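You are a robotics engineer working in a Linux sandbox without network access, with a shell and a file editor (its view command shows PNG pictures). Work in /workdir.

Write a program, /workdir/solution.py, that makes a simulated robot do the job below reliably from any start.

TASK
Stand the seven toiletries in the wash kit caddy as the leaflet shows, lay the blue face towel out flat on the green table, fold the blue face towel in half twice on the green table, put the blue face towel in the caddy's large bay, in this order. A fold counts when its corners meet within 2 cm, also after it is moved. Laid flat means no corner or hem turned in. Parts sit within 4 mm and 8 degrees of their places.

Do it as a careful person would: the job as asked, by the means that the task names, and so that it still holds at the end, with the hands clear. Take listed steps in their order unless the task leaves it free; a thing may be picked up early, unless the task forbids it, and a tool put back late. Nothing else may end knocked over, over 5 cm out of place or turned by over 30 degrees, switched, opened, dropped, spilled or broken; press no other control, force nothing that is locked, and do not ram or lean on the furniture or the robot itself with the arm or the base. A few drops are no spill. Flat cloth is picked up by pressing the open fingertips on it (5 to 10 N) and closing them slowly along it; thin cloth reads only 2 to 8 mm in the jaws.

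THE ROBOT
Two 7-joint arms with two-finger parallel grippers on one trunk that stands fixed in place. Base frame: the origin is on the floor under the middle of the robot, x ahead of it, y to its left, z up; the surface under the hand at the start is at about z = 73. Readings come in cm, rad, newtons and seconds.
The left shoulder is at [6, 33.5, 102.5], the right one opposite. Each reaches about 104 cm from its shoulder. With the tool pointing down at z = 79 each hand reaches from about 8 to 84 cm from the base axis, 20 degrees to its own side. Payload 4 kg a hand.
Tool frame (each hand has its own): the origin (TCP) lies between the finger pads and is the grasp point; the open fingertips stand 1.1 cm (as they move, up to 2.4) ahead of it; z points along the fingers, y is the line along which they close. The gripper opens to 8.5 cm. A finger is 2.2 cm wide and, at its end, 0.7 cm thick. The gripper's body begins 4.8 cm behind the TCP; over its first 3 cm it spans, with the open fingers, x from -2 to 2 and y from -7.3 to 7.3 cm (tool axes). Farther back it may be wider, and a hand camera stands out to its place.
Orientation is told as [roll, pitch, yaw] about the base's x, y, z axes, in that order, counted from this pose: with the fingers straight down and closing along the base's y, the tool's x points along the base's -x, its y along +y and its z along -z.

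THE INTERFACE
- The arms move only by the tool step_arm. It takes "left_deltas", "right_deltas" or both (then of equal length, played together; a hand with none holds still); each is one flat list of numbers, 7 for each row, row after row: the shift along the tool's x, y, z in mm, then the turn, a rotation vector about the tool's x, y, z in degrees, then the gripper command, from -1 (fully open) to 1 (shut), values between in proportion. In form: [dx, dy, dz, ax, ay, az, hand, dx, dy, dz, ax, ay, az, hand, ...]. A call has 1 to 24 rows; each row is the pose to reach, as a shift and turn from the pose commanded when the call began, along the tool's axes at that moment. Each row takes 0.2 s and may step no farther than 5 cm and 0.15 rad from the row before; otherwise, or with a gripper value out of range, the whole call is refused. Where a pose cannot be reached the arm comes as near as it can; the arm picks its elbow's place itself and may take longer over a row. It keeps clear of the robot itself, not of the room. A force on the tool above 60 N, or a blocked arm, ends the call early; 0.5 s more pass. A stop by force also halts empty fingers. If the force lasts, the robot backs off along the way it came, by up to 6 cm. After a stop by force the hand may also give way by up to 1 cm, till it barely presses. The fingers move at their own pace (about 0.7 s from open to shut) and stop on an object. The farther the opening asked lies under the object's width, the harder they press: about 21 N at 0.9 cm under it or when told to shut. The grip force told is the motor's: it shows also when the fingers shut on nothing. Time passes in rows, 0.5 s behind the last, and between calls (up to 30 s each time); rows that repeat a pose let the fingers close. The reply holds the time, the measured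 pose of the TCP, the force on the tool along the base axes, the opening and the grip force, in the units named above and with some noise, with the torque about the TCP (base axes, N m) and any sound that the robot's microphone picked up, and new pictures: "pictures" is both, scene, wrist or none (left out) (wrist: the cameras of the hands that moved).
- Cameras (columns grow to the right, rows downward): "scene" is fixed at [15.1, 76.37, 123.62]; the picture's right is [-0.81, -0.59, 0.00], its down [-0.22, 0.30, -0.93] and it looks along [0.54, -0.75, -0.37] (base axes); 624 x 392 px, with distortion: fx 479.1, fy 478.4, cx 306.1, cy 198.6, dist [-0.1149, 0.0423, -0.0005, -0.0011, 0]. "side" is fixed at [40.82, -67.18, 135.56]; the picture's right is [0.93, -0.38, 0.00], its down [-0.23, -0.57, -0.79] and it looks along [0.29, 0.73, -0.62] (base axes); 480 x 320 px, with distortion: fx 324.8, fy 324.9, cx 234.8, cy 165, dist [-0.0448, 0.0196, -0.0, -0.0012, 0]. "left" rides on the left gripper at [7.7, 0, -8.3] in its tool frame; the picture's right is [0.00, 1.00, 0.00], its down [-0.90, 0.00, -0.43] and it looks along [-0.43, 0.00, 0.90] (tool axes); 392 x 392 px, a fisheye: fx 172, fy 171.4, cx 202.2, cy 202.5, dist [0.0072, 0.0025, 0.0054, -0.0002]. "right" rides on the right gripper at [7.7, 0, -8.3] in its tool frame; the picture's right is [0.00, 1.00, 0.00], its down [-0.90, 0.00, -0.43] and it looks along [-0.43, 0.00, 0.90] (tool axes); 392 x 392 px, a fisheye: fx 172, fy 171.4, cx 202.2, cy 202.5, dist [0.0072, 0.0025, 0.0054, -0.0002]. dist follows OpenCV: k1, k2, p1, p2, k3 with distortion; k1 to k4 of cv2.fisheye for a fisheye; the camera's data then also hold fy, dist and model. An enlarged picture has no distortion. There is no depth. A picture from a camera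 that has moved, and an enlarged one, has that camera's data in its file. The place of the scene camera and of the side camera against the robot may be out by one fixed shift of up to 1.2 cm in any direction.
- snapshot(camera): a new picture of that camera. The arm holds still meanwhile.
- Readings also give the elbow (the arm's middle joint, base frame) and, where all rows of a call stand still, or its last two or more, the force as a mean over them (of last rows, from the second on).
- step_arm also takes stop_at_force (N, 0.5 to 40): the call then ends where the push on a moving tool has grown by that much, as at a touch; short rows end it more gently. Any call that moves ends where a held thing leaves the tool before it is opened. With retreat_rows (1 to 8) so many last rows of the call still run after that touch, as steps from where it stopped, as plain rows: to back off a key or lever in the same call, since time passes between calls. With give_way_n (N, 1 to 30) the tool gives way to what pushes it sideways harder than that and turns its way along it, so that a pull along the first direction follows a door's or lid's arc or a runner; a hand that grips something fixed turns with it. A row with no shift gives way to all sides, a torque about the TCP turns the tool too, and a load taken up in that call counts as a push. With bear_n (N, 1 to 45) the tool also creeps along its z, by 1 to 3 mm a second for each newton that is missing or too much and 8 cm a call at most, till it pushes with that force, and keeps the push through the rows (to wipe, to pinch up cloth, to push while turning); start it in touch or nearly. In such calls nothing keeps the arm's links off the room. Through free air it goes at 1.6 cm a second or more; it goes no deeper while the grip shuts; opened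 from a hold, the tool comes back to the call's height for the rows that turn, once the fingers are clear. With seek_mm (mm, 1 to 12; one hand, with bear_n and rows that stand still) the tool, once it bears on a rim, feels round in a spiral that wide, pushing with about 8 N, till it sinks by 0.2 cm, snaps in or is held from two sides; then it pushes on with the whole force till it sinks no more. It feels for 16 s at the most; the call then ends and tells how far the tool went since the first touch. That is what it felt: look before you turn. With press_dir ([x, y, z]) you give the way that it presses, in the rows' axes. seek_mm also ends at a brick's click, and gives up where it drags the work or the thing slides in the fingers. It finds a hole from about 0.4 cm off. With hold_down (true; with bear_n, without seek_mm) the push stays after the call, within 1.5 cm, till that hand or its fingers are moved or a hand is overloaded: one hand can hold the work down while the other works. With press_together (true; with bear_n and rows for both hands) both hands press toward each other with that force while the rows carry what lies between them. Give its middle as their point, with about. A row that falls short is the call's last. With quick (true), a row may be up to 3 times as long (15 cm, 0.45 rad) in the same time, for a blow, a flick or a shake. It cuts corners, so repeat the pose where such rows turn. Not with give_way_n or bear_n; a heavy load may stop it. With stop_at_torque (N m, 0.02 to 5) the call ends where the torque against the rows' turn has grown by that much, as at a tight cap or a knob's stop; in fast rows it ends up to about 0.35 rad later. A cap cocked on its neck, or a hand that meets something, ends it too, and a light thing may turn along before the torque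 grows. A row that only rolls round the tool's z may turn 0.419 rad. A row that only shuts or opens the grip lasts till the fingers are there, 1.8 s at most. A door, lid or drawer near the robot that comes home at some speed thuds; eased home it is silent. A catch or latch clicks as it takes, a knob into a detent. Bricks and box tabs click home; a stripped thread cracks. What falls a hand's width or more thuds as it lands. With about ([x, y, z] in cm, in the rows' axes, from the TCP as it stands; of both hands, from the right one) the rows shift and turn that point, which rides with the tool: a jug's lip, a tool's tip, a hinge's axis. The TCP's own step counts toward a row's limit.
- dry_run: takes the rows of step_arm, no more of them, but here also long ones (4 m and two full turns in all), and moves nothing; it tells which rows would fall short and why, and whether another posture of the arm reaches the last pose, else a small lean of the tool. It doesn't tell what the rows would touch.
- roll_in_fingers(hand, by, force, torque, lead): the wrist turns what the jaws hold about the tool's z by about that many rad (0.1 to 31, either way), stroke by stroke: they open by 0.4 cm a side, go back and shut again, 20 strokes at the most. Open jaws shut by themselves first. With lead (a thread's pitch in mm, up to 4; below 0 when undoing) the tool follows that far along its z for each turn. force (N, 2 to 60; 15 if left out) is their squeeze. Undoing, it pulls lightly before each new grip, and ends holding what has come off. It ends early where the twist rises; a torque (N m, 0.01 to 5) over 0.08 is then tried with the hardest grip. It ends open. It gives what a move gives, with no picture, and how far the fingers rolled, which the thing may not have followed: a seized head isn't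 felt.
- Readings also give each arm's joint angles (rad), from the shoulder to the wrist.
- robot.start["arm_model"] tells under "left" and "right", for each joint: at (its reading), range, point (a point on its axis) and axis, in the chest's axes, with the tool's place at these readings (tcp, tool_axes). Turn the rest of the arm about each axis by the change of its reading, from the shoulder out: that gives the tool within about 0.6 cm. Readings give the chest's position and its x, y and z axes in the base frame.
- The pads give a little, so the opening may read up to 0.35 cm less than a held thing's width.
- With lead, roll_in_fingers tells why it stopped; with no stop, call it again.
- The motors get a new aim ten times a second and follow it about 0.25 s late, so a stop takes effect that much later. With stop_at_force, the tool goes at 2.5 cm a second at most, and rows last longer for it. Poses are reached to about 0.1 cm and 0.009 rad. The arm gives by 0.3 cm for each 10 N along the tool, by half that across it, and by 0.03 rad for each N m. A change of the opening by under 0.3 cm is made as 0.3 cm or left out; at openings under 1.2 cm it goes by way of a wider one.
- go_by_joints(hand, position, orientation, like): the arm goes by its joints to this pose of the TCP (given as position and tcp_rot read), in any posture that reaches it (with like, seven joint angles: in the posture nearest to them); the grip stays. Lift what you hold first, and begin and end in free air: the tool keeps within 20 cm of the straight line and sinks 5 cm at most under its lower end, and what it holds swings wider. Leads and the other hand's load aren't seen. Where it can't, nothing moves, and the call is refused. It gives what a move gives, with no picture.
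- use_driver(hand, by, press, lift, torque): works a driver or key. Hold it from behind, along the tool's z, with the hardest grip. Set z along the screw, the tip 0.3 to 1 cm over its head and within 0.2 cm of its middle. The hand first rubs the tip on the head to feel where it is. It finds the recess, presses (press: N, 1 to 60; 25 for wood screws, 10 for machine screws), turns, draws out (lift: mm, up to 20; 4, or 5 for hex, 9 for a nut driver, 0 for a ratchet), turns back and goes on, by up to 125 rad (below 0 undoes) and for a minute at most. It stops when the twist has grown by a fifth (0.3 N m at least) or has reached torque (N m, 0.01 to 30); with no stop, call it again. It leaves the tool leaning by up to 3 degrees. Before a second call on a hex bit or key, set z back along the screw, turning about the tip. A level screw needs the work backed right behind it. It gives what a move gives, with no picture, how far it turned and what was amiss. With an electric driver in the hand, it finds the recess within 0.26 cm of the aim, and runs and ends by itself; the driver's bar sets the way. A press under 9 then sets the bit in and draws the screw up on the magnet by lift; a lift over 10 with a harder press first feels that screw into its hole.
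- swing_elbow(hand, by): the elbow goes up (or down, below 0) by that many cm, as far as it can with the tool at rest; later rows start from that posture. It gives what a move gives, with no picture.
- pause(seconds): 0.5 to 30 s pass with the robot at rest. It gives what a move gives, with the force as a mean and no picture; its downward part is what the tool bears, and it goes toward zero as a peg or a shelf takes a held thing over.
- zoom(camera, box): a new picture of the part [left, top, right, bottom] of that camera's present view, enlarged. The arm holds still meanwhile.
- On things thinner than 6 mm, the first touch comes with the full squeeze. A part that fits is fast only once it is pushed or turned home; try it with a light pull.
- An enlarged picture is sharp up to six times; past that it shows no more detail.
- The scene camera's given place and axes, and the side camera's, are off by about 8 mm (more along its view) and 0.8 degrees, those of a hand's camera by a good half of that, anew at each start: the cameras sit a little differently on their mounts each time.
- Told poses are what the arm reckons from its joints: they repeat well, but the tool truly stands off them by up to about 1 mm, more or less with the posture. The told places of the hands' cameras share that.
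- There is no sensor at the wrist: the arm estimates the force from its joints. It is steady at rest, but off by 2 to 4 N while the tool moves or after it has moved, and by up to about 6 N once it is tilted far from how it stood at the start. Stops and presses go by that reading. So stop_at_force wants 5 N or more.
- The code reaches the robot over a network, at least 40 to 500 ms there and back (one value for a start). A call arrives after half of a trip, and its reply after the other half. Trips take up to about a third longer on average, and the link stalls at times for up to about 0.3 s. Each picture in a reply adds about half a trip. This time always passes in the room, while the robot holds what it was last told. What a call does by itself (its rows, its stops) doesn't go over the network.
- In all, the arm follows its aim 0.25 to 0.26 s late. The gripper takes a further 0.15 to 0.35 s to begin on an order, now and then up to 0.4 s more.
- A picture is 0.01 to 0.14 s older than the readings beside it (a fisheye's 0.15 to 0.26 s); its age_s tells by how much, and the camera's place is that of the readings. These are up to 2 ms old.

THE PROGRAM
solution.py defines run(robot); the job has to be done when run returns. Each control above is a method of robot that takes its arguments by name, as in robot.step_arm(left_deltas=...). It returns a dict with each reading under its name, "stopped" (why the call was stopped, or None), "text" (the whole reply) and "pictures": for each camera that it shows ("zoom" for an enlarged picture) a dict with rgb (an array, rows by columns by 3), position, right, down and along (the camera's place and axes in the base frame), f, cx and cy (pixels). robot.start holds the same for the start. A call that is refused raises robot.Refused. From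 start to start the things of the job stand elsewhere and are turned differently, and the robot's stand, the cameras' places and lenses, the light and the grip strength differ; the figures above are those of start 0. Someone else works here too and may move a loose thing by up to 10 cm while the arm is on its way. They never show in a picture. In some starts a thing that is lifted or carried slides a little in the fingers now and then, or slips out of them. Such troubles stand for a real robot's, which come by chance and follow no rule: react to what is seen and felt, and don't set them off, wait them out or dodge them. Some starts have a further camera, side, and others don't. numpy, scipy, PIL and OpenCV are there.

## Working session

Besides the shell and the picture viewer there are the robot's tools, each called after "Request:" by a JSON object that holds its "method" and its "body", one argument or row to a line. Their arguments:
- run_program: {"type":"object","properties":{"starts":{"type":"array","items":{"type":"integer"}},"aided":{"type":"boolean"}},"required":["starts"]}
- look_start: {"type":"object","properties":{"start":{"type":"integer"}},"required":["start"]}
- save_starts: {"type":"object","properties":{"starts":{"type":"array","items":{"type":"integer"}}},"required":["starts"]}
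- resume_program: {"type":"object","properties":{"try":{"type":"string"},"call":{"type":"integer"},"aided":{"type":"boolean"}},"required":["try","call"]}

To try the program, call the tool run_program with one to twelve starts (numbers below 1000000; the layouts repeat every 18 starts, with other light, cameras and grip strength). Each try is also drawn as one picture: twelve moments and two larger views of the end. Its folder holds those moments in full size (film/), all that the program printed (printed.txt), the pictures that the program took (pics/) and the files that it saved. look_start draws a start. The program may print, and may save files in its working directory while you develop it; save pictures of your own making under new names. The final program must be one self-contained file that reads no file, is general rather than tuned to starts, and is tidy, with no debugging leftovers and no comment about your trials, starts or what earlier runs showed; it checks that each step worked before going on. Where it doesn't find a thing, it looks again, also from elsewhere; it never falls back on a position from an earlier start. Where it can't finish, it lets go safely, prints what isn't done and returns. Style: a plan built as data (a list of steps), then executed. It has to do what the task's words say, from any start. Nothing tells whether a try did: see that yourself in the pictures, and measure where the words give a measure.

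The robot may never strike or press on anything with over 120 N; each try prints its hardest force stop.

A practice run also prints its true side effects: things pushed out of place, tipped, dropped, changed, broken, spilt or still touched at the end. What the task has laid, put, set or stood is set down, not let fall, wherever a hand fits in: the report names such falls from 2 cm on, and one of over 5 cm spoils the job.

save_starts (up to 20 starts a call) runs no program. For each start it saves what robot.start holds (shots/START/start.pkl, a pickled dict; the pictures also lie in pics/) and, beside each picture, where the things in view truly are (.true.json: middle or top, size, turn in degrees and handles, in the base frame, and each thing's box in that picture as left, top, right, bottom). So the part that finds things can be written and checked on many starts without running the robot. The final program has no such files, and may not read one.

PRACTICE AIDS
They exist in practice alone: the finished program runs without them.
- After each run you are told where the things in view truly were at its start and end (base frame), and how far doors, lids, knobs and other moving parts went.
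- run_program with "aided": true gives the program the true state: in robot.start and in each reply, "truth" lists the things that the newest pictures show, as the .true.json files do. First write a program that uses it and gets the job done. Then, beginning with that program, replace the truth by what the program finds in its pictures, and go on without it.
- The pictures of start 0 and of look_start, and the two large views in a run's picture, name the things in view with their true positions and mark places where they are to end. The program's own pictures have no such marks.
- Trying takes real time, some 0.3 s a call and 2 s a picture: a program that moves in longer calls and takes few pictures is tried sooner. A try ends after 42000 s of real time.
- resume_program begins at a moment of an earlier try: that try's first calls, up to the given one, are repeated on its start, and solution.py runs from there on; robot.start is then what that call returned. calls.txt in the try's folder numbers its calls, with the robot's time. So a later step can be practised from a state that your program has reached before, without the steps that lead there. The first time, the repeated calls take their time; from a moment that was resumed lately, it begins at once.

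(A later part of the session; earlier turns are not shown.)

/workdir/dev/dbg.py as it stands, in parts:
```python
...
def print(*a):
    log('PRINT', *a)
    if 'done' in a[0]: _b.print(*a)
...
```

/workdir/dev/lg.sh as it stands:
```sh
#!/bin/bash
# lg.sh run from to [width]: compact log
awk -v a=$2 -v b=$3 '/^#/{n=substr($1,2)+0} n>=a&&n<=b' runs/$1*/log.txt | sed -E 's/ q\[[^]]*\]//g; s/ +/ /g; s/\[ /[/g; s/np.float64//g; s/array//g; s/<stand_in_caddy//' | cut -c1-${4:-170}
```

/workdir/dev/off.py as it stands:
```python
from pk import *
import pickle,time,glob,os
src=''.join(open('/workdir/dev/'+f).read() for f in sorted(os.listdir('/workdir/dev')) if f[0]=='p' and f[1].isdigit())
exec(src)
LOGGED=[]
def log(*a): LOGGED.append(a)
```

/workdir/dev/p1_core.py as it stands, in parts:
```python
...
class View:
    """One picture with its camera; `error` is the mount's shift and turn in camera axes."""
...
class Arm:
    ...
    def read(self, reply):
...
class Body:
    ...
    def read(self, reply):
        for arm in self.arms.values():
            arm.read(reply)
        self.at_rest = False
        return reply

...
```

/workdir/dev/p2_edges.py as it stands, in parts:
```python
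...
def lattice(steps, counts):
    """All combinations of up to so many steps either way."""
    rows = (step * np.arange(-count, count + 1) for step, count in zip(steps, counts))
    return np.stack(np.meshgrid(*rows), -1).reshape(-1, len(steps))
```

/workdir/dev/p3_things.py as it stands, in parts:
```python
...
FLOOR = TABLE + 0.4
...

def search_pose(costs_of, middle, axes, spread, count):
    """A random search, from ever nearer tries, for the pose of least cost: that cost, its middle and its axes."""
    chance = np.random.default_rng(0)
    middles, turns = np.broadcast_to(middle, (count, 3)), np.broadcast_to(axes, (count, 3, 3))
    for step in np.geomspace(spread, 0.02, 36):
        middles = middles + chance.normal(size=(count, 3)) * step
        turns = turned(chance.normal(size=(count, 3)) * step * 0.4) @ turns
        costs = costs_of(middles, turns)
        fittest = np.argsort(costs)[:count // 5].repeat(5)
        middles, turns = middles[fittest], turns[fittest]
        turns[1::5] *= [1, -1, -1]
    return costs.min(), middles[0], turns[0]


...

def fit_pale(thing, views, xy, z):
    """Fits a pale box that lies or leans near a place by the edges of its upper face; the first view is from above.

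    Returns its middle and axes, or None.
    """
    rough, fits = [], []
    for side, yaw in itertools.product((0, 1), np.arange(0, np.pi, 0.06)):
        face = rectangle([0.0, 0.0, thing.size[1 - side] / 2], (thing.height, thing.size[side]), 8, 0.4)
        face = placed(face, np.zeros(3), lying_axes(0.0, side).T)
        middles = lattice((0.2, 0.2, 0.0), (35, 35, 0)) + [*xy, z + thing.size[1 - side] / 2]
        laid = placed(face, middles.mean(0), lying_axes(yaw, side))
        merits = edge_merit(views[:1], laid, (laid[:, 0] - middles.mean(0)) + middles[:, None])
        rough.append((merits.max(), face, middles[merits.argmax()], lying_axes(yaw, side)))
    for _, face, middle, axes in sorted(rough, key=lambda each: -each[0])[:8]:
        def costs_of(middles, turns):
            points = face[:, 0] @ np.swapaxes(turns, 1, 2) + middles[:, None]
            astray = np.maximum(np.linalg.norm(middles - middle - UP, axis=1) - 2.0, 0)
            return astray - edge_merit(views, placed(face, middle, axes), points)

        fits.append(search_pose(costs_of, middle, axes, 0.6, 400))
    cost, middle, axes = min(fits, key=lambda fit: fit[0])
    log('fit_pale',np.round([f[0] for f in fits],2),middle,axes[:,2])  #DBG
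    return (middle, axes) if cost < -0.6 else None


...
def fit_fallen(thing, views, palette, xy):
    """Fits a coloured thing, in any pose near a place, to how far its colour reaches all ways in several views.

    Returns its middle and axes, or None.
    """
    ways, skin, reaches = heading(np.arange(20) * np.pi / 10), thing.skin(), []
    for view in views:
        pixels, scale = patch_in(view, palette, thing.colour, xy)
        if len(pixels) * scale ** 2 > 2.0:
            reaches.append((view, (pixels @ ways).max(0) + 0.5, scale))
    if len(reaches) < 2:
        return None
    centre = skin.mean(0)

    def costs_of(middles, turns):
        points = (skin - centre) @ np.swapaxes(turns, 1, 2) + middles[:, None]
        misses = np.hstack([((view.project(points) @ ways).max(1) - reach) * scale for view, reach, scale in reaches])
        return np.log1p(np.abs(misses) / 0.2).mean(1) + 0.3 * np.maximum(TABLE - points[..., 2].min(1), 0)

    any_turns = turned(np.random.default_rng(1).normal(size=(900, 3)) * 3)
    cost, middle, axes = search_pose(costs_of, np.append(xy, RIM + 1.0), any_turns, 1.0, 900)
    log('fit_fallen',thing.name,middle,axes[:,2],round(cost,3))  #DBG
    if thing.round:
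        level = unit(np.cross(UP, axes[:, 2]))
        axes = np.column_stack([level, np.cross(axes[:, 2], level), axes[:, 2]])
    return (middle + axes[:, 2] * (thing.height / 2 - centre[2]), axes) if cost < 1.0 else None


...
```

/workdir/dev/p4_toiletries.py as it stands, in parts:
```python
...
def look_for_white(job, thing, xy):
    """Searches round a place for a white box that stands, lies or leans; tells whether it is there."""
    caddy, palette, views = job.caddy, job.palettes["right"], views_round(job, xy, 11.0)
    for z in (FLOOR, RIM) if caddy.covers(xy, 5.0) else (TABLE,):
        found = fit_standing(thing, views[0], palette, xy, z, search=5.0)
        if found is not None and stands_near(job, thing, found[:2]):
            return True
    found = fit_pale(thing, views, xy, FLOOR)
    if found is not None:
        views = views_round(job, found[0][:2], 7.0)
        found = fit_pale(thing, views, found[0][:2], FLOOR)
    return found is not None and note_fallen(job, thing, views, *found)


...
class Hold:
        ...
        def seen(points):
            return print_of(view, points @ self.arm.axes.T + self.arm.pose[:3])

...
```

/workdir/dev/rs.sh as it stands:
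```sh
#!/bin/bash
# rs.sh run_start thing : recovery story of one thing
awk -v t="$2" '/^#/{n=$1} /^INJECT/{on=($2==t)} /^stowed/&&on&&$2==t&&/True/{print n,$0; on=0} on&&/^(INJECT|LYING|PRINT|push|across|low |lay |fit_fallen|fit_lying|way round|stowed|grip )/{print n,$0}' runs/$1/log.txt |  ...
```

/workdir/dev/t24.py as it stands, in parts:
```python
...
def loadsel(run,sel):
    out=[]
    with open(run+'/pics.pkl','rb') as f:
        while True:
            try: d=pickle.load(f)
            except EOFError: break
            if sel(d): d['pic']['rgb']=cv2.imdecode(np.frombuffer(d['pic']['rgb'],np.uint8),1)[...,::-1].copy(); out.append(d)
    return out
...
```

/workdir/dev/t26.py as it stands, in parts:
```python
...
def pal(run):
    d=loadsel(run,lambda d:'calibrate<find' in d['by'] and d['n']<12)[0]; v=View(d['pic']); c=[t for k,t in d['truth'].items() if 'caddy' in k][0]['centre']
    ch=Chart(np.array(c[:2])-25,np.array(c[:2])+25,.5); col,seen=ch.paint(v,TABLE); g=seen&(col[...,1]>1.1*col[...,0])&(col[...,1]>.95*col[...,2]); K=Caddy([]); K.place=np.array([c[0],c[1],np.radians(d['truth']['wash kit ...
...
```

Request:
{"method": "run_program", "body": {
  "starts": [270,271,272,273,274,275,276,277,278,279,280,281],
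  "aided": true
}}

```text
start 270: the program ran to its end; ended at 2936 s after 1959 calls; force stops 0; side effects: none; picture: runs/018_start270/film.png
truly, at the start (base frame, cm): wash kit caddy middle [68.3, -17.0, 74.2], turned -90.0 degrees; shampoo bottle middle [42.0, -16.0, 77.4], turned -10.0 degrees; cologne bottle middle [73.1, -32.0, 77.4], turned 170.0 degrees; mouthwash bottle middle [41.9, -29.4, 76.9], turned -152.0 degrees; lotion bottle middle [61.0, -31.9, 77.0], turned 88.0 degrees; soap box middle [48.8, -13.9, 76.6], turned -121.0 degrees; toothpaste box middle [50.9, -31.6, 78.2], turned -32.0 degrees; talc box middle [51.5, 11.9, 76.8], turned 148.0 degrees; blue face towel middle [67.7, 12.7, 74.7], its own corners [[66.6, 15.3, 73.3], [58.6, 10.3, 76.1], [74.8, 0.6, 73.3], [75.7, 25.5, 73.6]], 44% lying open; green table top [74.7, 32.0, 73.0], turned -90.0 degrees; caddy's large bay top [73.1, -17.0, 73.4], turned -90.0 degrees; price block middle [46.2, 30.0, 75.0], turned -90.0 degrees; orange plug middle [49.6, -42.2, 73.5], turned 0.0 degrees; green plug middle [45.2, -42.1, 73.6], turned 0.0 degrees; red plug middle [54.2, -42.2, 73.5], turned 0.0 degrees
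truly, at the end (base frame, cm): wash kit caddy middle [66.9, -18.4, 74.2], turned -83.0 degrees; shampoo bottle middle [59.3, -12.7, 77.8], turned 27.0 degrees; cologne bottle middle [59.7, -17.1, 77.8], turned 178.0 degrees; mouthwash bottle middle [60.3, -21.5, 77.3], turned -174.0 degrees; lotion bottle middle [60.7, -26.0, 77.4], turned 102.0 degrees; soap box middle [54.3, -14.3, 77.0], turned -83.0 degrees; toothpaste box middle [54.9, -20.3, 78.6], turned 97.0 degrees; talc box middle [56.5, -26.2, 76.5], turned -136.0 degrees; blue face towel middle [67.7, 12.7, 74.7], its own corners [[66.6, 15.3, 73.3], [58.6, 10.3, 76.1], [74.8, 0.6, 73.3], [75.7, 25.5, 73.6]], 44% lying open; green table top [74.7, 32.0, 73.0], turned -90.0 degrees; caddy's large bay top [71.6, -17.8, 73.4], turned -83.0 degrees; blue plug middle [58.7, -53.6, 73.6], turned 0.0 degrees; red lead middle [54.2, -55.4, 73.3]; red plug middle [54.2, -42.2, 73.5], turned 0.0 degrees; orange plug middle [49.6, -42.2, 73.5], turned 0.0 degrees; red plug middle [54.2, -68.6, 73.5], turned 180.0 degrees
not done: stand the talc box in the caddy

start 271: the program ran to its end; ended at 1814 s after 1041 calls; force stops 0; side effects: none; picture: runs/018_start271/film.png
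truly, at the start (base frame, cm): wash kit caddy middle [58.5, -25.0, 74.2], turned -88.0 degrees; shampoo bottle middle [43.1, -8.9, 77.4], turned 22.0 degrees; cologne bottle middle [40.9, -37.6, 77.4], turned -180.0 degrees; mouthwash bottle middle [32.7, -29.9, 76.9], turned 74.0 degrees; lotion bottle middle [62.6, -39.0, 77.0], turned -101.0 degrees; soap box middle [36.2, -21.7, 76.6], turned 105.0 degrees; toothpaste box middle [39.1, -33.3, 78.2], turned 0.0 degrees; talc box middle [36.3, -10.1, 76.8], turned 173.0 degrees; blue face towel middle [56.9, 11.9, 74.8], its own corners [[56.1, 13.5, 73.3], [47.5, 7.4, 75.3], [64.4, 0.3, 73.3], [64.8, 24.4, 73.5]], 41% lying open; green table top [64.7, 27.0, 73.0], turned -90.0 degrees; caddy's large bay top [63.3, -24.8, 73.4], turned -88.0 degrees; red plug middle [44.2, -47.2, 73.5], turned 0.0 degrees; orange plug middle [39.6, -47.2, 73.5], turned 0.0 degrees; green plug middle [35.2, -47.1, 73.6], turned 0.0 degrees; price block middle [36.2, 25.0, 75.0], turned -90.0 degrees; blue plug middle [48.7, -58.6, 73.6], turned 0.0 degrees
truly, at the end (base frame, cm): wash kit caddy middle [58.5, -25.0, 74.2], turned -88.0 degrees; shampoo bottle middle [51.4, -18.6, 77.8], turned 71.0 degrees; cologne bottle middle [51.6, -23.0, 77.8], turned 177.0 degrees; mouthwash bottle middle [51.7, -27.5, 77.3], turned 63.0 degrees; lotion bottle middle [51.9, -32.1, 77.4], turned -97.0 degrees; soap box middle [46.2, -19.8, 77.0], turned 92.0 degrees; toothpaste box middle [46.4, -26.0, 78.6], turned 92.0 degrees; talc box middle [65.2, -26.1, 74.5], turned -163.0 degrees; blue face towel middle [56.9, 11.9, 74.8], its own corners [[56.1, 13.5, 73.3], [47.5, 7.4, 75.3], [64.4, 0.3, 73.3], [64.8, 24.4, 73.5]], 41%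 lying open; green table top [64.7, 27.0, 73.0], turned -90.0 degrees; caddy's large bay top [63.3, -24.8, 73.4], turned -88.0 degrees; blue plug middle [48.7, -58.6, 73.6], turned 0.0 degrees; red lead middle [44.2, -60.4, 73.3]; red plug middle [44.2, -47.2, 73.5], turned 0.0 degrees; orange plug middle [39.6, -47.2, 73.5], turned 0.0 degrees; red plug middle [44.2, -73.6, 73.5], turned 180.0 degrees
not done: stand the talc box in the caddy

start 272: the program ran to its end; ended at 469 s after 306 calls; force stops 0; side effects: none; picture: runs/018_start272/film.png
truly, at the start (base frame, cm): wash kit caddy middle [57.4, -16.0, 74.2], turned -89.0 degrees; shampoo bottle middle [40.8, -1.1, 77.4], turned 1.0 degrees; cologne bottle middle [39.0, -16.7, 77.4], turned 36.0 degrees; mouthwash bottle middle [64.3, -30.3, 76.9], turned -156.0 degrees; lotion bottle middle [37.6, -29.9, 77.0], turned -138.0 degrees; soap box middle [37.1, -9.7, 76.6], turned -42.0 degrees; toothpaste box middle [41.5, 5.9, 78.2], turned -48.0 degrees; talc box middle [37.5, -23.3, 76.8], turned 70.0 degrees; blue face towel middle [53.6, 15.2, 74.7], its own corners [[52.5, 16.9, 73.3], [43.3, 11.5, 75.1], [60.1, 2.4, 73.3], [63.2, 27.4, 73.5]], 44% lying open; green table top [64.7, 32.0, 73.0], turned -90.0 degrees; caddy's large bay top [62.2, -15.9, 73.4], turned -89.0 degrees; price block middle [36.2, 30.0, 75.0], turned -90.0 degrees; red plug middle [44.2, -42.2, 73.5], turned 0.0 degrees; orange plug middle [39.6, -42.2, 73.5], turned 0.0 degrees; green plug middle [35.2, -42.1, 73.6], turned 0.0 degrees; yellow t-shirt middle [51.9, 53.0, 75.2], its own corners (two of the hem, then the upper outer ends) [[46.9, 50.7, 73.3], [52.3, 53.6, 73.2], [55.1, 46.8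, 73.1], [47.5, 64.5, 73.1]], the middle of its top edge [56.4, 56.5, 73.2], 22% lying open
truly, at the end (base frame, cm): wash kit caddy middle [57.4, -16.0, 74.2], turned -89.0 degrees; shampoo bottle middle [50.4, -9.5, 77.8], turned 4.0 degrees; cologne bottle middle [50.5, -14.0, 77.8], turned 24.0 degrees; mouthwash bottle middle [50.6, -18.5, 77.3], turned -153.0 degrees; lotion bottle middle [50.6, -22.9, 77.4], turned -135.0 degrees; soap box middle [45.1, -10.6, 77.0], turned 91.0 degrees; toothpaste box middle [45.3, -16.8, 78.6], turned -89.0 degrees; talc box middle [45.3, -22.2, 77.2], turned 91.0 degrees; blue face towel middle [53.6, 15.2, 74.7], its own corners [[52.5, 16.9, 73.3], [43.3, 11.5, 75.1], [60.1, 2.4, 73.3], [63.2, 27.4, 73.5]], 44% lying open; green table top [64.7, 32.0, 73.0], turned -90.0 degrees; caddy's large bay top [62.2, -15.9, 73.4], turned -89.0 degrees; yellow t-shirt middle [51.9, 53.0, 75.2], its own corners (two of the hem, then the upper outer ends) [[46.9, 50.7, 73.3], [52.3, 53.6, 73.2], [55.1, 46.8, 73.1], [47.5, 64.5, 73.1]], the middle of its top edge [56.4, 56.5, 73.2], 22% lying open; red plug middle [44.2, -42.2, 73.5], turned 0.0 degrees; wash kit leaflet middle [84.8, -13.8, 86.3], turned -89.0 degrees; orange plug middle [39.6, -42.2, 73.5], turned 0.0 degrees; price block middle [36.2, 30.0, 75.0], turned -90.0 degrees
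all steps are done

start 273: the program ran to its end; ended at 1658 s after 937 calls; force stops 0; side effects: none; picture: runs/018_start273/film.png
truly, at the start (base frame, cm): wash kit caddy middle [58.4, -29.1, 74.2], turned -93.0 degrees; shampoo bottle middle [68.4, -43.4, 77.4], turned -44.0 degrees; cologne bottle middle [44.8, -13.1, 77.4], turned 26.0 degrees; mouthwash bottle middle [38.1, -22.8, 76.9], turned -10.0 degrees; lotion bottle middle [32.4, -44.2, 77.0], turned -16.0 degrees; soap box middle [33.1, -13.0, 76.6], turned 93.0 degrees; toothpaste box middle [34.6, -36.3, 78.2], turned -118.0 degrees; talc box middle [40.7, 2.2, 76.8], turned -25.0 degrees; blue face towel middle [59.9, 7.0, 74.7], its own corners [[59.0, 8.7, 73.3], [49.3, 3.5, 74.7], [66.5, -6.6, 73.3], [70.2, 18.6, 73.5]], 46% lying open; green table top [64.7, 22.0, 73.0], turned -90.0 degrees; caddy's large bay top [63.2, -29.4, 73.4], turned -93.0 degrees; price block middle [36.2, 20.0, 75.0], turned -90.0 degrees; red plug middle [44.2, -52.2, 73.5], turned 0.0 degrees; orange plug middle [39.6, -52.2, 73.5], turned 0.0 degrees; green plug middle [35.2, -52.1, 73.6], turned 0.0 degrees; wash kit leaflet middle [86.8, -20.3, 86.3], turned -94.0 degrees
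truly, at the end (base frame, cm): wash kit caddy middle [58.5, -29.1, 74.2], turned -93.0 degrees; shampoo bottle middle [52.0, -22.1, 77.8], turned -46.0 degrees; cologne bottle middle [51.7, -26.6, 77.8], turned 25.0 degrees; mouthwash bottle middle [51.5, -31.1, 77.3], turned -19.0 degrees; lotion bottle middle [51.1, -35.5, 77.4], turned -18.0 degrees; soap box middle [46.7, -22.7, 77.0], turned 87.0 degrees; toothpaste box middle [46.3, -28.9, 78.6], turned -94.0 degrees; talc box middle [63.2, -30.8, 74.5], turned -5.0 degrees; blue face towel middle [59.9, 7.0, 74.7], its own corners [[59.0, 8.7, 73.3], [49.3, 3.5, 74.7], [66.5, -6.6, 73.3], [70.2, 18.6, 73.5]], 46% lying open; green table top [64.7, 22.0, 73.0], turned -90.0 degrees; caddy's large bay top [63.2, -29.4, 73.4], turned -93.0 degrees; blue plug middle [48.7, -63.6, 73.6], turned 0.0 degrees; red lead middle [44.2, -65.4, 73.3]; red plug middle [44.2, -52.2, 73.5], turned 0.0 degrees; orange plug middle [39.6, -52.2, 73.5], turned 0.0 degrees; red plug middle [44.2, -78.6, 73.5], turned 180.0 degrees
not done: stand the talc box in the caddy

start 274: the program ran to its end; ended at 592 s after 345 calls; force stops 0; side effects: none; picture: runs/018_start274/film.png
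truly, at the start (base frame, cm): wash kit caddy middle [63.4, -25.8, 74.2], turned -93.0 degrees; shampoo bottle middle [44.3, -26.0, 77.4], turned 79.0 degrees; cologne bottle middle [38.0, -29.1, 77.4], turned -10.0 degrees; mouthwash bottle middle [73.7, -42.8, 76.9], turned 171.0 degrees; lotion bottle middle [50.5, -39.9, 77.0], turned -23.0 degrees; soap box middle [41.3, -14.3, 76.6], turned -92.0 degrees; toothpaste box middle [41.9, -38.9, 78.2], turned -3.0 degrees; talc box middle [46.0, 1.6, 76.8], turned -122.0 degrees; blue face towel middle [59.4, 6.2, 74.7], its own corners [[58.2, 8.5, 73.3], [49.3, 1.5, 76.8], [62.3, -6.4, 73.3], [70.0, 17.3, 73.5]], 43% lying open; green table top [69.7, 22.0, 73.0], turned -90.0 degrees; caddy's large bay top [68.2, -26.1, 73.4], turned -93.0 degrees; red plug middle [49.2, -52.2, 73.5], turned 0.0 degrees; orange plug middle [44.6, -52.2, 73.5], turned 0.0 degrees; green plug middle [40.2, -52.1, 73.6], turned 0.0 degrees; blue plug middle [53.7, -63.6, 73.6], turned 0.0 degrees; red lead middle [49.2, -65.4, 73.3]
truly, at the end (base frame, cm): wash kit caddy middle [63.5, -25.8, 74.2], turned -93.0 degrees; shampoo bottle middle [57.0, -18.8, 77.8], turned 100.0 degrees; cologne bottle middle [56.8, -23.3, 77.8], turned -12.0 degrees; mouthwash bottle middle [56.5, -27.9, 77.3], turned 169.0 degrees; lotion bottle middle [56.2, -32.2, 77.4], turned -61.0 degrees; soap box middle [51.7, -19.7, 77.0], turned -93.0 degrees; toothpaste box middle [51.3, -25.8, 78.6], turned 87.0 degrees; talc box middle [51.0, -31.2, 77.2], turned -93.0 degrees; blue face towel middle [59.4, 6.2, 74.7], its own corners [[58.2, 8.5, 73.3], [49.3, 1.5, 76.8], [62.3, -6.4, 73.3], [70.0, 17.3, 73.5]], 43% lying open; green table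 top [69.7, 22.0, 73.0], turned -90.0 degrees; caddy's large bay top [68.3, -26.1, 73.4], turned -93.0 degrees; red plug middle [49.2, -52.2, 73.5], turned 0.0 degrees; wash kit leaflet middle [91.6, -19.9, 86.3], turned -90.0 degrees; orange plug middle [44.6, -52.2, 73.5], turned 0.0 degrees; yellow t-shirt middle [56.9, 43.0, 75.2], its own corners (two of the hem, then the upper outer ends) [[51.9, 40.6, 73.3], [57.3, 43.6, 73.2], [60.1, 36.8, 73.1], [52.5, 54.5, 73.1]], the middle of its top edge [61.4, 46.5, 73.2], 22% lying open; green plug middle [40.2, -52.1, 73.6], turned 0.0 degrees
all steps are done

start 275: the program ran to its end; ended at 730 s after 432 calls; force stops 0; side effects: none; picture: runs/018_start275/film.png
truly, at the start (base frame, cm): wash kit caddy middle [58.3, -27.0, 74.2], turned -90.0 degrees; shampoo bottle middle [36.6, -33.6, 77.4], turned -1.0 degrees; cologne bottle middle [44.3, -41.9, 77.4], turned 39.0 degrees; mouthwash bottle middle [67.0, -42.8, 76.9], turned 49.0 degrees; lotion bottle middle [37.2, -41.4, 77.0], turned -69.0 degrees; soap box middle [35.0, -5.3, 76.6], turned 148.0 degrees; toothpaste box middle [36.0, -16.1, 78.2], turned -170.0 degrees; talc box middle [50.7, -42.9, 76.8], turned 161.0 degrees; blue face towel middle [52.0, 4.5, 74.8], its own corners [[51.5, 6.2, 73.3], [43.2, 0.3, 75.7], [60.4, -6.6, 73.3], [57.8, 18.4, 73.5]], 43% lying open; green table top [64.7, 22.0, 73.0], turned -90.0 degrees; caddy's large bay top [63.1, -27.0, 73.4], turned -90.0 degrees; red plug middle [44.2, -52.2, 73.5], turned 0.0 degrees; orange plug middle [39.6, -52.2, 73.5], turned 0.0 degrees; green plug middle [35.2, -52.1, 73.6], turned 0.0 degrees; blue plug middle [48.7, -63.5, 73.6], turned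 0.0 degrees; price block middle [36.2, 20.0, 75.0], turned -90.0 degrees
truly, at the end (base frame, cm): wash kit caddy middle [58.3, -27.0, 74.2], turned -90.0 degrees; shampoo bottle middle [51.4, -20.4, 77.8], turned 9.0 degrees; cologne bottle middle [51.4, -24.9, 77.8], turned -3.0 degrees; mouthwash bottle middle [51.5, -29.4, 77.3], turned 51.0 degrees; lotion bottle middle [51.3, -33.7, 77.4], turned -67.0 degrees; soap box middle [46.2, -21.4, 77.0], turned -90.0 degrees; toothpaste box middle [46.1, -27.5, 78.6], turned -90.0 degrees; talc box middle [46.3, -32.9, 77.2], turned 90.0 degrees; blue face towel middle [52.0, 4.5, 74.8], its own corners [[51.5, 6.2, 73.3], [43.2, 0.3, 75.7], [60.4, -6.6, 73.3], [57.8, 18.4, 73.5]], 43% lying open; green table top [64.7, 22.0, 73.0], turned -90.0 degrees; caddy's large bay top [63.1, -27.0, 73.4], turned -90.0 degrees; wash kit leaflet middle [84.8, -23.7, 86.3], turned -89.0 degrees; red plug middle [44.2, -52.2, 73.5], turned 0.0 degrees; yellow t-shirt middle [51.9, 43.0, 75.2], its own corners (two of the hem, then the upper outer ends) [[46.8, 40.7, 73.3], [52.3, 43.6, 73.2], [55.1, 36.8, 73.1], [47.5, 54.5, 73.1]], the middle of its top edge [56.4, 46.5, 73.2], 22% lying open; orange plug middle [39.6, -52.2, 73.5], turned 0.0 degrees; green plug middle [35.2, -52.1, 73.6], turned 0.0 degrees
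all steps are done

start 276: the program ran to its end; ended at 461 s after 306 calls; force stops 0; side effects: none; picture: runs/018_start276/film.png
truly, at the start (base frame, cm): wash kit caddy middle [63.3, -32.0, 74.2], turned -90.0 degrees; shampoo bottle middle [44.3, -32.8, 77.4], turned -42.0 degrees; cologne bottle middle [39.4, -41.2, 77.4], turned 7.0 degrees; mouthwash bottle middle [71.7, -45.9, 76.9], turned 12.0 degrees; lotion bottle middle [45.2, -43.7, 77.0], turned -156.0 degrees; soap box middle [45.2, -11.3, 76.6], turned 144.0 degrees; toothpaste box middle [43.0, -17.0, 78.2], turned -163.0 degrees; talc box middle [43.0, -21.8, 76.8], turned 161.0 degrees; blue face towel middle [61.6, 0.7, 74.6], its own corners [[60.7, 2.2, 73.3], [52.3, -3.8, 75.3], [69.8, -10.9, 73.3], [69.3, 14.8, 73.5]], 45% lying open; green table top [69.7, 17.0, 73.0], turned -90.0 degrees; caddy's large bay top [68.1, -32.0, 73.4], turned -90.0 degrees; red plug middle [49.2, -57.2, 73.5], turned 0.0 degrees; orange plug middle [44.6, -57.2, 73.5], turned 0.0 degrees; green plug middle [40.2, -57.1, 73.6], turned 0.0 degrees; price block middle [41.2, 15.0, 75.0], turned -90.0 degrees; blue plug middle [53.7, -68.6, 73.6], turned 0.0 degrees
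truly, at the end (base frame, cm): wash kit caddy middle [63.3, -32.0, 74.2], turned -90.0 degrees; shampoo bottle middle [56.4, -25.4, 77.8], turned -41.0 degrees; cologne bottle middle [56.4, -29.9, 77.8], turned -21.0 degrees; mouthwash bottle middle [56.5, -34.4, 77.3], turned 14.0 degrees; lotion bottle middle [56.4, -38.8, 77.4], turned -147.0 degrees; soap box middle [51.2, -26.5, 77.0], turned -90.0 degrees; toothpaste box middle [51.1, -32.6, 78.6], turned -90.0 degrees; talc box middle [51.2, -38.1, 77.2], turned -90.0 degrees; blue face towel middle [61.6, 0.7, 74.6], its own corners [[60.7, 2.2, 73.3], [52.3, -3.8, 75.3], [69.8, -10.9, 73.3], [69.3, 14.8, 73.5]], 45% lying open; green table top [69.7, 17.0, 73.0], turned -90.0 degrees; caddy's large bay top [68.1, -32.0, 73.4], turned -90.0 degrees; wash kit leaflet middle [89.5, -28.8, 86.3], turned -92.0 degrees; red plug middle [49.2, -57.2, 73.5], turned 0.0 degrees; orange plug middle [44.6, -57.2, 73.5], turned 0.0 degrees; green plug middle [40.2, -57.1, 73.6], turned 0.0 degrees; red dish middle [42.9, 72.0, 73.7], turned -90.0 degrees
all steps are done

start 277: the program ran to its end; ended at 737 s after 471 calls; force stops 0; side effects: none; picture: runs/018_start277/film.png
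truly, at the start (base frame, cm): wash kit caddy middle [53.3, -22.0, 74.2], turned -90.0 degrees; shampoo bottle middle [49.2, -36.3, 77.4], turned -49.0 degrees; cologne bottle middle [32.7, -12.3, 77.4], turned 33.0 degrees; mouthwash bottle middle [27.9, -31.3, 76.9], turned 169.0 degrees; lotion bottle middle [35.5, -37.4, 77.0], turned -63.0 degrees; soap box middle [34.1, -29.9, 76.6], turned -82.0 degrees; toothpaste box middle [33.5, -18.9, 78.2], turned 113.0 degrees; talc box middle [33.1, 7.1, 76.8], turned 122.0 degrees; blue face towel middle [45.9, 9.2, 74.7], its own corners [[44.8, 10.5, 73.4], [36.7, 3.6, 75.1], [54.8, -1.8, 73.3], [52.9, 23.4, 73.5]], 44% lying open; green table top [59.7, 27.0, 73.0], turned -90.0 degrees; caddy's large bay top [58.1, -22.0, 73.4], turned -90.0 degrees; price block middle [31.2, 25.0, 75.0], turned -90.0 degrees; red plug middle [39.2, -47.2, 73.5], turned 0.0 degrees; orange plug middle [34.6, -47.2, 73.5], turned 0.0 degrees; green plug middle [30.2, -47.1, 73.6], turned 0.0 degrees; wash kit leaflet middle [80.5, -19.0, 86.3], turned -89.0 degrees
truly, at the end (base frame, cm): wash kit caddy middle [53.3, -22.0, 74.2], turned -90.0 degrees; shampoo bottle middle [46.4, -15.5, 77.8], turned -48.0 degrees; cologne bottle middle [46.3, -19.9, 77.8], turned 32.0 degrees; mouthwash bottle middle [46.4, -24.4, 77.3], turned -128.0 degrees; lotion bottle middle [46.4, -28.8, 77.4], turned -60.0 degrees; soap box middle [41.1, -16.4, 77.0], turned 90.0 degrees; toothpaste box middle [41.2, -22.6, 78.6], turned 90.0 degrees; talc box middle [58.2, -23.3, 74.5], turned 178.0 degrees; blue face towel middle [45.8, 9.1, 74.6], its own corners [[44.8, 10.4, 73.4], [36.0, 1.8, 74.2], [54.8, -1.8, 73.3], [52.9, 23.4, 73.5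]], 45% lying open; green table top [59.7, 27.0, 73.0], turned -90.0 degrees; caddy's large bay top [58.1, -22.0, 73.4], turned -90.0 degrees; green plug middle [30.2, -47.1, 73.6], turned 0.0 degrees; orange plug middle [34.6, -47.2, 73.5], turned 0.0 degrees; red plug middle [39.2, -47.2, 73.5], turned 0.0 degrees; yellow t-shirt middle [46.9, 48.0, 75.2], its own corners (two of the hem, then the upper outer ends) [[41.9, 45.7, 73.3], [47.3, 48.6, 73.2], [50.1, 41.8, 73.1], [42.5, 59.5, 73.1]], the middle of its top edge [51.4, 51.5, 73.2], 22% lying open; green lead middle [30.2, -60.4, 73.3]
not done: stand the talc box in the caddy

start 278: the program ran to its end; ended at 1538 s after 889 calls; force stops 0; side effects: none; picture: runs/018_start278/film.png
truly, at the start (base frame, cm): wash kit caddy middle [59.0, -26.5, 74.2], turned -93.0 degrees; shampoo bottle middle [33.8, -31.2, 77.4], turned -143.0 degrees; cologne bottle middle [43.6, -41.6, 77.4], turned -38.0 degrees; mouthwash bottle middle [39.4, -19.7, 76.9], turned 1.0 degrees; lotion bottle middle [50.6, -42.6, 77.0], turned 1.0 degrees; soap box middle [38.1, -9.8, 76.6], turned 73.0 degrees; toothpaste box middle [33.8, -24.3, 78.2], turned -179.0 degrees; talc box middle [40.1, -35.9, 76.8], turned 21.0 degrees; blue face towel middle [50.4, 1.6, 74.7], its own corners [[49.8, 4.4, 73.4], [40.3, -5.2, 75.8], [52.6, -10.2, 73.3], [60.4, 12.4, 73.3]], 41% lying open; green table top [64.7, 22.0, 73.0], turned -90.0 degrees; caddy's large bay top [63.8, -26.7, 73.4], turned -93.0 degrees; red plug middle [44.2, -52.2, 73.5], turned 0.0 degrees; price block middle [36.2, 20.0, 75.0], turned -90.0 degrees; orange plug middle [39.6, -52.2, 73.5], turned 0.0 degrees; green plug middle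 [35.2, -52.1, 73.6], turned 0.0 degrees; blue plug middle [48.7, -63.6, 73.6], turned 0.0 degrees
truly, at the end (base frame, cm): wash kit caddy middle [59.0, -26.5, 74.2], turned -93.0 degrees; shampoo bottle middle [52.5, -19.5, 77.8], turned -144.0 degrees; cologne bottle middle [52.2, -24.1, 77.8], turned -84.0 degrees; mouthwash bottle middle [52.0, -28.5, 77.3], turned 0.0 degrees; lotion bottle middle [51.8, -33.0, 77.4], turned 0.0 degrees; soap box middle [47.2, -20.2, 77.0], turned 87.0 degrees; toothpaste box middle [46.8, -26.5, 78.6], turned -93.0 degrees; talc box middle [63.8, -28.0, 77.2], turned -4.0 degrees; blue face towel middle [50.4, 1.6, 74.7], its own corners [[49.8, 4.4, 73.4], [40.3, -5.2, 75.8], [52.6, -10.2, 73.3], [60.4, 12.4, 73.3]], 41% lying open; green table top [64.7, 22.0, 73.0], turned -90.0 degrees; caddy's large bay top [63.8, -26.7, 73.4], turned -93.0 degrees; blue plug middle [48.7, -63.6, 73.6], turned 0.0 degrees; red lead middle [44.2, -65.4, 73.3]; red plug middle [44.2, -52.2, 73.5], turned 0.0 degrees; orange plug middle [39.6, -52.2, 73.5], turned 0.0 degrees; red plug middle [44.2, -78.6, 73.5], turned 180.0 degrees
not done: stand the talc box in the caddy

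start 279: the program ran to its end; ended at 1322 s after 778 calls; force stops 0; side effects: none; picture: runs/018_start279/film.png
truly, at the start (base frame, cm): wash kit caddy middle [59.0, -15.4, 74.2], turned -87.0 degrees; shampoo bottle middle [37.7, -7.4, 77.4], turned 155.0 degrees; cologne bottle middle [42.7, -34.1, 77.4], turned 90.0 degrees; mouthwash bottle middle [72.5, -31.2, 76.9], turned -121.0 degrees; lotion bottle middle [30.2, -11.2, 77.0], turned -123.0 degrees; soap box middle [37.9, 8.8, 76.6], turned -172.0 degrees; toothpaste box middle [38.2, -15.6, 78.2], turned -158.0 degrees; talc box middle [36.6, -25.3, 76.8], turned 96.0 degrees; blue face towel middle [57.4, 18.4, 74.9], its own corners [[56.3, 20.0, 73.3], [48.0, 13.5, 74.6], [66.3, 7.0, 73.3], [65.1, 30.9, 73.4]], 40% lying open; green table top [64.7, 32.0, 73.0], turned -90.0 degrees; caddy's large bay top [63.8, -15.2, 73.4], turned -87.0 degrees; price block middle [36.2, 30.0, 75.0], turned -90.0 degrees; red plug middle [44.2, -42.2, 73.5], turned 0.0 degrees; orange plug middle [39.6, -42.2, 73.5], turned 0.0 degrees; green plug middle [35.2, -42.1, 73.6], turned 0.0 degrees; yellow t-shirt middle [51.9, 53.0, 75.2], its own corners (two of the hem, then the upper outer ends) [[46.9, 50.7, 73.3], [52.3, 53.6, 73.2], [55.1, 46.8, 73.1], [47.5, 64.5, 73.1]], the middle of its top edge [56.4, 56.5, 73.2], 22% lying open
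truly, at the end (base frame, cm): wash kit caddy middle [59.0, -15.4, 74.2], turned -87.0 degrees; shampoo bottle middle [51.7, -9.2, 77.8], turned 166.0 degrees; cologne bottle middle [52.0, -13.6, 77.8], turned 88.0 degrees; mouthwash bottle middle [52.2, -18.2, 77.3], turned -123.0 degrees; lotion bottle middle [52.9, -22.5, 77.5], turned -127.0 degrees; soap box middle [46.6, -10.5, 77.0], turned -87.0 degrees; toothpaste box middle [46.9, -16.6, 78.6], turned -87.0 degrees; talc box middle [49.0, -21.9, 77.8], turned 94.0 degrees; blue face towel middle [57.4, 18.4, 74.9], its own corners [[56.3, 20.0, 73.3], [48.0, 13.5, 74.6], [66.3, 7.0, 73.3], [65.1, 30.9, 73.4]], 40% lying open; green table top [64.7, 32.0, 73.0], turned -90.0 degrees; caddy's large bay top [63.8, -15.2, 73.4], turned -87.0 degrees; blue plug middle [48.7, -53.6, 73.6], turned 0.0 degrees; red lead middle [44.2, -55.4, 73.3]; red plug middle [44.2, -42.2, 73.5], turned 0.0 degrees; orange plug middle [39.6, -42.2, 73.5], turned 0.0 degrees; yellow t-shirt middle [51.9, 53.0, 75.2], its own corners (two of the hem, then the upper outer ends) [[46.9, 50.7, 73.3], [52.3, 53.6, 73.2], [55.1, 46.8, 73.1], [47.5, 64.5, 73.1]], the middle of its top edge [56.4, 56.5, 73.2], 22% lying open
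not done: stand the talc box in the caddy

start 280: the program ran to its end; ended at 1425 s after 851 calls; force stops 0; side effects: none; picture: runs/018_start280/film.png
truly, at the start (base frame, cm): wash kit caddy middle [53.5, -16.2, 74.2], turned -90.0 degrees; shampoo bottle middle [55.6, -30.0, 77.4], turned 26.0 degrees; cologne bottle middle [40.2, -31.0, 77.4], turned 104.0 degrees; mouthwash bottle middle [32.1, -28.6, 76.9], turned -29.0 degrees; lotion bottle middle [61.9, -32.8, 77.0], turned -137.0 degrees; soap box middle [33.7, -3.9, 76.6], turned -170.0 degrees; toothpaste box middle [34.2, -14.1, 78.2], turned 72.0 degrees; talc box middle [49.3, -31.2, 76.8], turned -128.0 degrees; blue face towel middle [46.7, 16.0, 74.8], its own corners [[46.6, 18.9, 73.3], [35.7, 9.8, 75.3], [48.3, 3.9, 73.3], [57.0, 25.3, 73.3]], 41% lying open; green table top [59.7, 32.0, 73.0], turned -90.0 degrees; caddy's large bay top [58.3, -16.2, 73.4], turned -90.0 degrees; red plug middle [39.2, -42.2, 73.5], turned 0.0 degrees; orange plug middle [34.6, -42.2, 73.5], turned 0.0 degrees; green plug middle [30.2, -42.1, 73.6], turned 0.0 degrees; wash kit leaflet middle [80.1, -13.9, 86.3], turned -88.0 degrees; price block middle [31.2, 30.0, 75.0], turned -90.0 degrees
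truly, at the end (base frame, cm): wash kit caddy middle [53.5, -16.2, 74.2], turned -90.0 degrees; shampoo bottle middle [46.7, -9.4, 77.8], turned -62.0 degrees; cologne bottle middle [46.7, -14.0, 77.8], turned 61.0 degrees; mouthwash bottle middle [46.6, -18.5, 77.3], turned -27.0 degrees; lotion bottle middle [46.7, -22.9, 77.4], turned -137.0 degrees; soap box middle [41.4, -10.4, 77.0], turned -91.0 degrees; toothpaste box middle [41.4, -16.6, 78.6], turned 89.0 degrees; talc box middle [41.4, -28.2, 76.4], turned -90.0 degrees; blue face towel middle [46.7, 16.0, 74.8], its own corners [[46.6, 18.9, 73.3], [35.7, 9.8, 75.3], [48.3, 3.9, 73.3], [57.0, 25.3, 73.3]], 41% lying open; green table top [59.7, 32.0, 73.0], turned -90.0 degrees; caddy's large bay top [58.3, -16.2, 73.4], turned -90.0 degrees; yellow t-shirt middle [46.9, 53.0, 75.2], its own corners (two of the hem, then the upper outer ends) [[41.8, 50.7, 73.3], [47.3, 53.6, 73.2], [50.1, 46.8, 73.1], [42.5, 64.5, 73.1]], the middle of its top edge [51.4, 56.5, 73.2], 22% lying open; wash kit leaflet middle [80.1, -13.9, 86.3], turned -88.0 degrees; red plug middle [39.2, -42.2, 73.5], turned 0.0 degrees; orange plug middle [34.6, -42.2, 73.5], turned 0.0 degrees; price block middle [31.2, 30.0, 75.0], turned -90.0 degrees
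not done: stand the talc box in the caddy

start 281: the program ran to its end; ended at 5898 s after 3214 calls; force stops 0; side effects: none; picture: runs/018_start281/film.png
truly, at the start (base frame, cm): wash kit caddy middle [61.2, -27.8, 74.2], turned -91.0 degrees; shampoo bottle middle [41.6, -20.9, 77.4], turned -126.0 degrees; cologne bottle middle [43.1, -37.7, 77.4], turned 136.0 degrees; mouthwash bottle middle [46.6, -43.7, 76.9], turned 43.0 degrees; lotion bottle middle [64.1, -43.2, 77.0], turned -110.0 degrees; soap box middle [47.3, -13.2, 76.6], turned 159.0 degrees; toothpaste box middle [40.8, 7.6, 78.2], turned -100.0 degrees; talc box middle [40.9, -5.8, 76.8], turned 71.0 degrees; blue face towel middle [63.6, 0.5, 74.8], its own corners [[62.7, 2.5, 73.3], [53.7, -3.5, 75.1], [70.8, -11.8, 73.3], [72.8, 12.2, 73.3]], 41% lying open; green table top [69.7, 22.0, 73.0], turned -90.0 degrees; caddy's large bay top [66.0, -27.9, 73.4], turned -91.0 degrees; red plug middle [49.2, -52.2, 73.5], turned 0.0 degrees; orange plug middle [44.6, -52.2, 73.5], turned 0.0 degrees; green plug middle [40.2, -52.1, 73.6], turned 0.0 degrees; price block middle [41.2, 20.0, 75.0], turned -90.0 degrees; blue plug middle [53.7, -63.5, 73.6], turned 0.0 degrees
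truly, at the end (base frame, cm): wash kit caddy middle [61.2, -27.8, 74.2], turned -91.0 degrees; shampoo bottle middle [54.5, -21.0, 77.8], turned -126.0 degrees; cologne bottle middle [54.4, -25.5, 77.8], turned 136.0 degrees; mouthwash bottle middle [54.3, -30.0, 77.3], turned 43.0 degrees; lotion bottle middle [54.2, -34.5, 77.4], turned -110.0 degrees; soap box middle [49.2, -21.8, 77.0], turned -91.0 degrees; toothpaste box middle [49.1, -28.0, 78.6], turned -91.0 degrees; talc box middle [49.0, -34.8, 77.2], turned 89.0 degrees; blue face towel middle [63.6, 0.5, 74.8], its own corners [[62.7, 2.5, 73.3], [53.7, -3.5, 75.1], [70.8, -11.8, 73.3], [72.8, 12.2, 73.3]], 41% lying open; green table top [69.7, 22.0, 73.0], turned -90.0 degrees; caddy's large bay top [66.0, -27.9, 73.4], turned -91.0 degrees; wash kit leaflet middle [91.7, -22.0, 86.3], turned -91.0 degrees; yellow t-shirt middle [56.9, 43.0, 75.2], its own corners (two of the hem, then the upper outer ends) [[51.8, 40.7, 73.3], [57.3, 43.6, 73.2], [60.1, 36.8, 73.1], [52.5, 54.5, 73.1]], the middle of its top edge [61.4, 46.5, 73.2], 22% lying open; red plug middle [49.2, -52.2, 73.5], turned 0.0 degrees; red dish middle [42.9, 77.0, 73.7], turned -90.0 degrees; orange plug middle [44.6, -52.2, 73.5], turned 0.0 degrees
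not done: stand the talc box in the caddy
```

```bash
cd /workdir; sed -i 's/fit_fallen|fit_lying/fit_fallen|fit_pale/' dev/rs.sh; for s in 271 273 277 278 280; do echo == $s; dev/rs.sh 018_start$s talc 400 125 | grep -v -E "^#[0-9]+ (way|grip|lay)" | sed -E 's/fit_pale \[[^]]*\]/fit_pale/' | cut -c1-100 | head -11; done
```

```text
== 271
#221 INJECT talc box deck
#226 PRINT the talc box slipped out of the fingers
#241 fit_pale [42.67 -29.99 75.65] [-0.72 0.61 -0.33]
#255 fit_pale [42.69 -30.08 75.72] [-0.72 0.61 -0.33]
#255 LYING talc box err [-0.01 -0.08 -0.08] at [42.7 -30. 75.8] yaw 139 {'yaw': -125.0, 'tilt': 109}
#255 low 0.0 [41.4 -28.98 76.1 -0.59 -0.69 -3.85] [42.83 -30.2 79. -0.37 -0.44 -0.71]
#255 across 0.0 [42.69 -30.08 76.4 0. 0. -3.76]
#255 push [47.25 -33.99 77.94 0. 0. -2.28] [43.53 -30.8 77.94 0. 0. -2.28]
#275 fit_pale [40.49 -28.5 73.97] [-0.74 0.68 -0.01]
#288 fit_pale [40.42 -28.55 76.24] [0.74 -0.68 -0.01]
#288 LYING talc box err [-0.08 -0.15 2.14] at [40.5 -28.4 74.1] yaw 137 {'yaw': -133.0, 'tilt': 90}
== 273
#281 INJECT talc box deck
#286 PRINT the talc box slipped out of the fingers
#317 INJECT talc box front
#323 PRINT the talc box slipped out of the fingers
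#338 fit_pale [41.67 -21.97 75.31] [-0.93 0.05 -0.37]
#352 fit_pale [41.68 -21.96 75.29] [0.93 -0.05 0.36]
#352 LYING talc box err [0.08 0.04 -0.11] at [41.6 -22. 75.4] yaw -3 {'yaw': 87.0, 'tilt': 69}
#352 low 0.0 [43.35 -22.05 76.1 0.05 0.89 -0.05] [41.49 -21.95 79. 0.03 0.57 -3.2 ]
#352 across 2.0054960240219826 [41.68 -21.96 75.97 0. 0. -0.05]
#378 fit_pale [63.23 -30.85 74.47] [0.08 1. -0.01]
#392 fit_pale [57.82 -36.43 74.82] [-1. 0.05 0.01]
== 277
#254 INJECT talc box front
#254 PRINT the talc box slipped out of the fingers
#271 fit_pale [34.58 0.29 76.26] [0.47 -0.88 -0.03]
#285 fit_pale [34.6 0.38 74.05] [-0.46 0.89 0.01]
#285 LYING talc box err [0.2 0.08 0. ] at [34.4 0.3 74.1] yaw -62 {'yaw': -152.0, 'tilt': 90}
#285 low 0.0 [35.43 -1.22 76.1 0.85 0.45 -1.09] [34.51 0.55 79. 0.54 0.28 -4.23]
#285 across 9.0 [34.6 0.38 75.58 0. 0. -1.09]
#308 fit_pale [65.65 -27.68 75.27] [-0.17 0.87 0.45]
#322 fit_pale [60.64 -29.62 75.44] [-1. -0. -0.]
#339 PRINT a hand did not reach its place
#342 PRINT refused: row 1 steps farther than a row can; nothing moved
== 278
#225 INJECT talc box front
#226 INJECT talc box deck
#231 PRINT the talc box slipped out of the fingers
#249 fit_pale [36.13 -42.5 74.03] [0.03 1. 0.01]
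#263 fit_pale [36.15 -42.5 74.04] [0.02 1. -0. ]
#263 LYING talc box err [0.05 -0. 0. ] at [36.1 -42.5 74.1] yaw -91 {'yaw': 179.0, 'tilt': 90}
#263 low 6.671679447901929 [36.11 -44.3 76.1 0.96 -0.02 -1.59] [36.15 -42.3 79. 0.61 -0.01 -4.74]
#263 across 6.238363067911983 [36.15 -42.5 75.58 0. 0. -4.74]
#291 fit_pale [63.72 -28.04 74.39] [0.07 1. 0. ]
#305 fit_pale [63.7 -28.04 74.43] [0.07 1. -0. ]
#305 LYING talc box err [-0. 0.06 0. ] at [63.7 -28.1 74.5] yaw -94 {'yaw': 175.0, 'tilt': 90}
== 280
#262 INJECT talc box deck
#267 PRINT the talc box slipped out of the fingers
#282 fit_pale [41.27 -20.62 77.15] [-0. 0.93 0.37]
#295 fit_pale [41.35 -20.66 77.13] [0.01 0.93 0.36]
#295 LYING talc box err [0.05 0.04 -0.07] at [41.3 -20.7 77.2] yaw -91 {'yaw': -91.0, 'tilt': 69}
#295 low 0.0 [41.33 -22.34 76.1 0.9 -0.01 -1.58] [41.35 -20.47 79. 0.57 -0.01 -4.72]
#295 across 0.0 [41.35 -20.66 77.93 0. 0. -1.59]
#295 PRINT there is no room to take the talc box
#309 fit_pale [41.31 -20.65 77.11] [0.01 0.93 0.36]
#322 fit_pale [41.36 -20.66 77.11] [-0. -0.94 -0.35]
#322 LYING talc box err [0.06 0.04 -0.09] at [41.3 -20.7 77.2] yaw 90 {'yaw': -91.0, 'tilt': 69}
```

```bash
cd /workdir && python3 - <<'EOF'
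p='dev/p3_things.py'; s=open(p).read()
s=s.replace("def search_pose(costs_of, middle, axes, spread, count):","def search_pose(costs_of, middle, axes, spread, count, flip=1):")
s=s.replace('''    """A random search, from ever nearer tries, for the pose of least cost: that cost, its middle and its axes."""''','''    """A random search, by ever smaller steps, for the pose of least cost: that cost, its middle and its axes."""''')
s=s.replace("        turns[1::5] *= [1, -1, -1]\n","        turns[1::5] *= flip\n")
s=s.replace("any_turns, 1.0, 900)","any_turns, 1.0, 900, flip=(1, -1, -1))")
s=s.replace("def fit_pale(thing, views, xy, z):","def fit_pale(thing, views, xy, search):")
s=s.replace("lattice((0.2, 0.2, 0.0), (35, 35, 0)) + [*xy, z + thing.size[1 - side] / 2]","lattice((0.2, 0.2, 0.0), (5 * search, 5 * search, 0)) + [*xy, FLOOR + thing.size[1 - side] / 2]")
open(p,'w').write(s)
p='dev/p4_toiletries.py'; s=open(p).read()
s=s.replace("fit_pale(thing, views, xy, FLOOR)","fit_pale(thing, views, xy, 7)").replace("fit_pale(thing, views, found[0][:2], FLOOR)","fit_pale(thing, views, found[0][:2], 2)")
open(p,'w').write(s)
EOF
cat > dev/t37.py <<'EOF'
from t24 import *
from t26 import pal
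out=[]
for run in sorted(glob.glob('/workdir/runs/018_*')):
    D=loadsel(run,lambda d:d['kind']=='zoom' and 'views_round' in d['by'] and 'white' in d['by'])
    if not D: continue
    P=pal(run); seen=set()
    for i in range(0,len(D)-3,4):
        G=D[i:i+4]; v=View(G[0]['pic']); T=G[-1]['truth']['talc box']; c=np.array(T['centre'])
        wide=v.focal[0]<650
        xy=v.place[:2]
        key=(tuple(np.round(c)),wide,tuple(np.round(xy/4)))
        if key in seen or len(seen)>11: continue
        seen.add(key); out.append((run[-3:],P.gain,G))
pickle.dump(out,open('/workdir/dev/talc.pkl','wb')); print(len(out),[round(View(G[0]['pic']).focal[0]) for _,_,G in out][:12])
EOF
cd dev && python3 t37.py; cd ..; dev/lg.sh 018_start277 336 343 200
```

```text
74 [323, 323, 323, 565, 325, 555, 327, 323, 559, 557, 327, 521]
#337 534s zoom look_down_on<locate<attempt<execute
fit_standing talc box [69.5 -1.19 -0.12] 0.31
#338 538s step go<look_down_on<locate<attempt<execute R[14.12 -38.1 90.31][-13 20 -92] F[-1 0 -4] w4.48 g0
#339 539s step go<look_down_on<locate<attempt<execute R[14.2 -38.16 90.33][-13 20 -92] F[-1 0 -4] w4.48 g0
PRINT stand the talc box in the caddy: a hand did not reach its place
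#340 542s step rise<let_go_safely<attempt<execute R[14.19 -38.07 93.02][-12 7 -90] F[-1 -1 -3] w4.48 g0
#341 543s step go<look_down_on<locate<attempt<execute R[14.21 -38.1 93.05][-12 7 -90] F[-1 0 -3] w4.48 g0
#342 544s step go<look_down_on<locate<attempt<execute R[14.2 -38.1 93.04][-12 7 -90] F[-1 0 -3] w4.48 g0
 REFUSED step_arm go<look_down_on<locate<attempt<execute: row 1 steps farther than a row can; nothing moved
PRINT stand the talc box in the caddy: refused: row 1 steps farther than a row can; nothing moved
#343 544s step go<look_down_on<locate<attempt<execute R[14.2 -38.1 93.05][-12 7 -90] F[-1 0 -3] w4.48 g0
```

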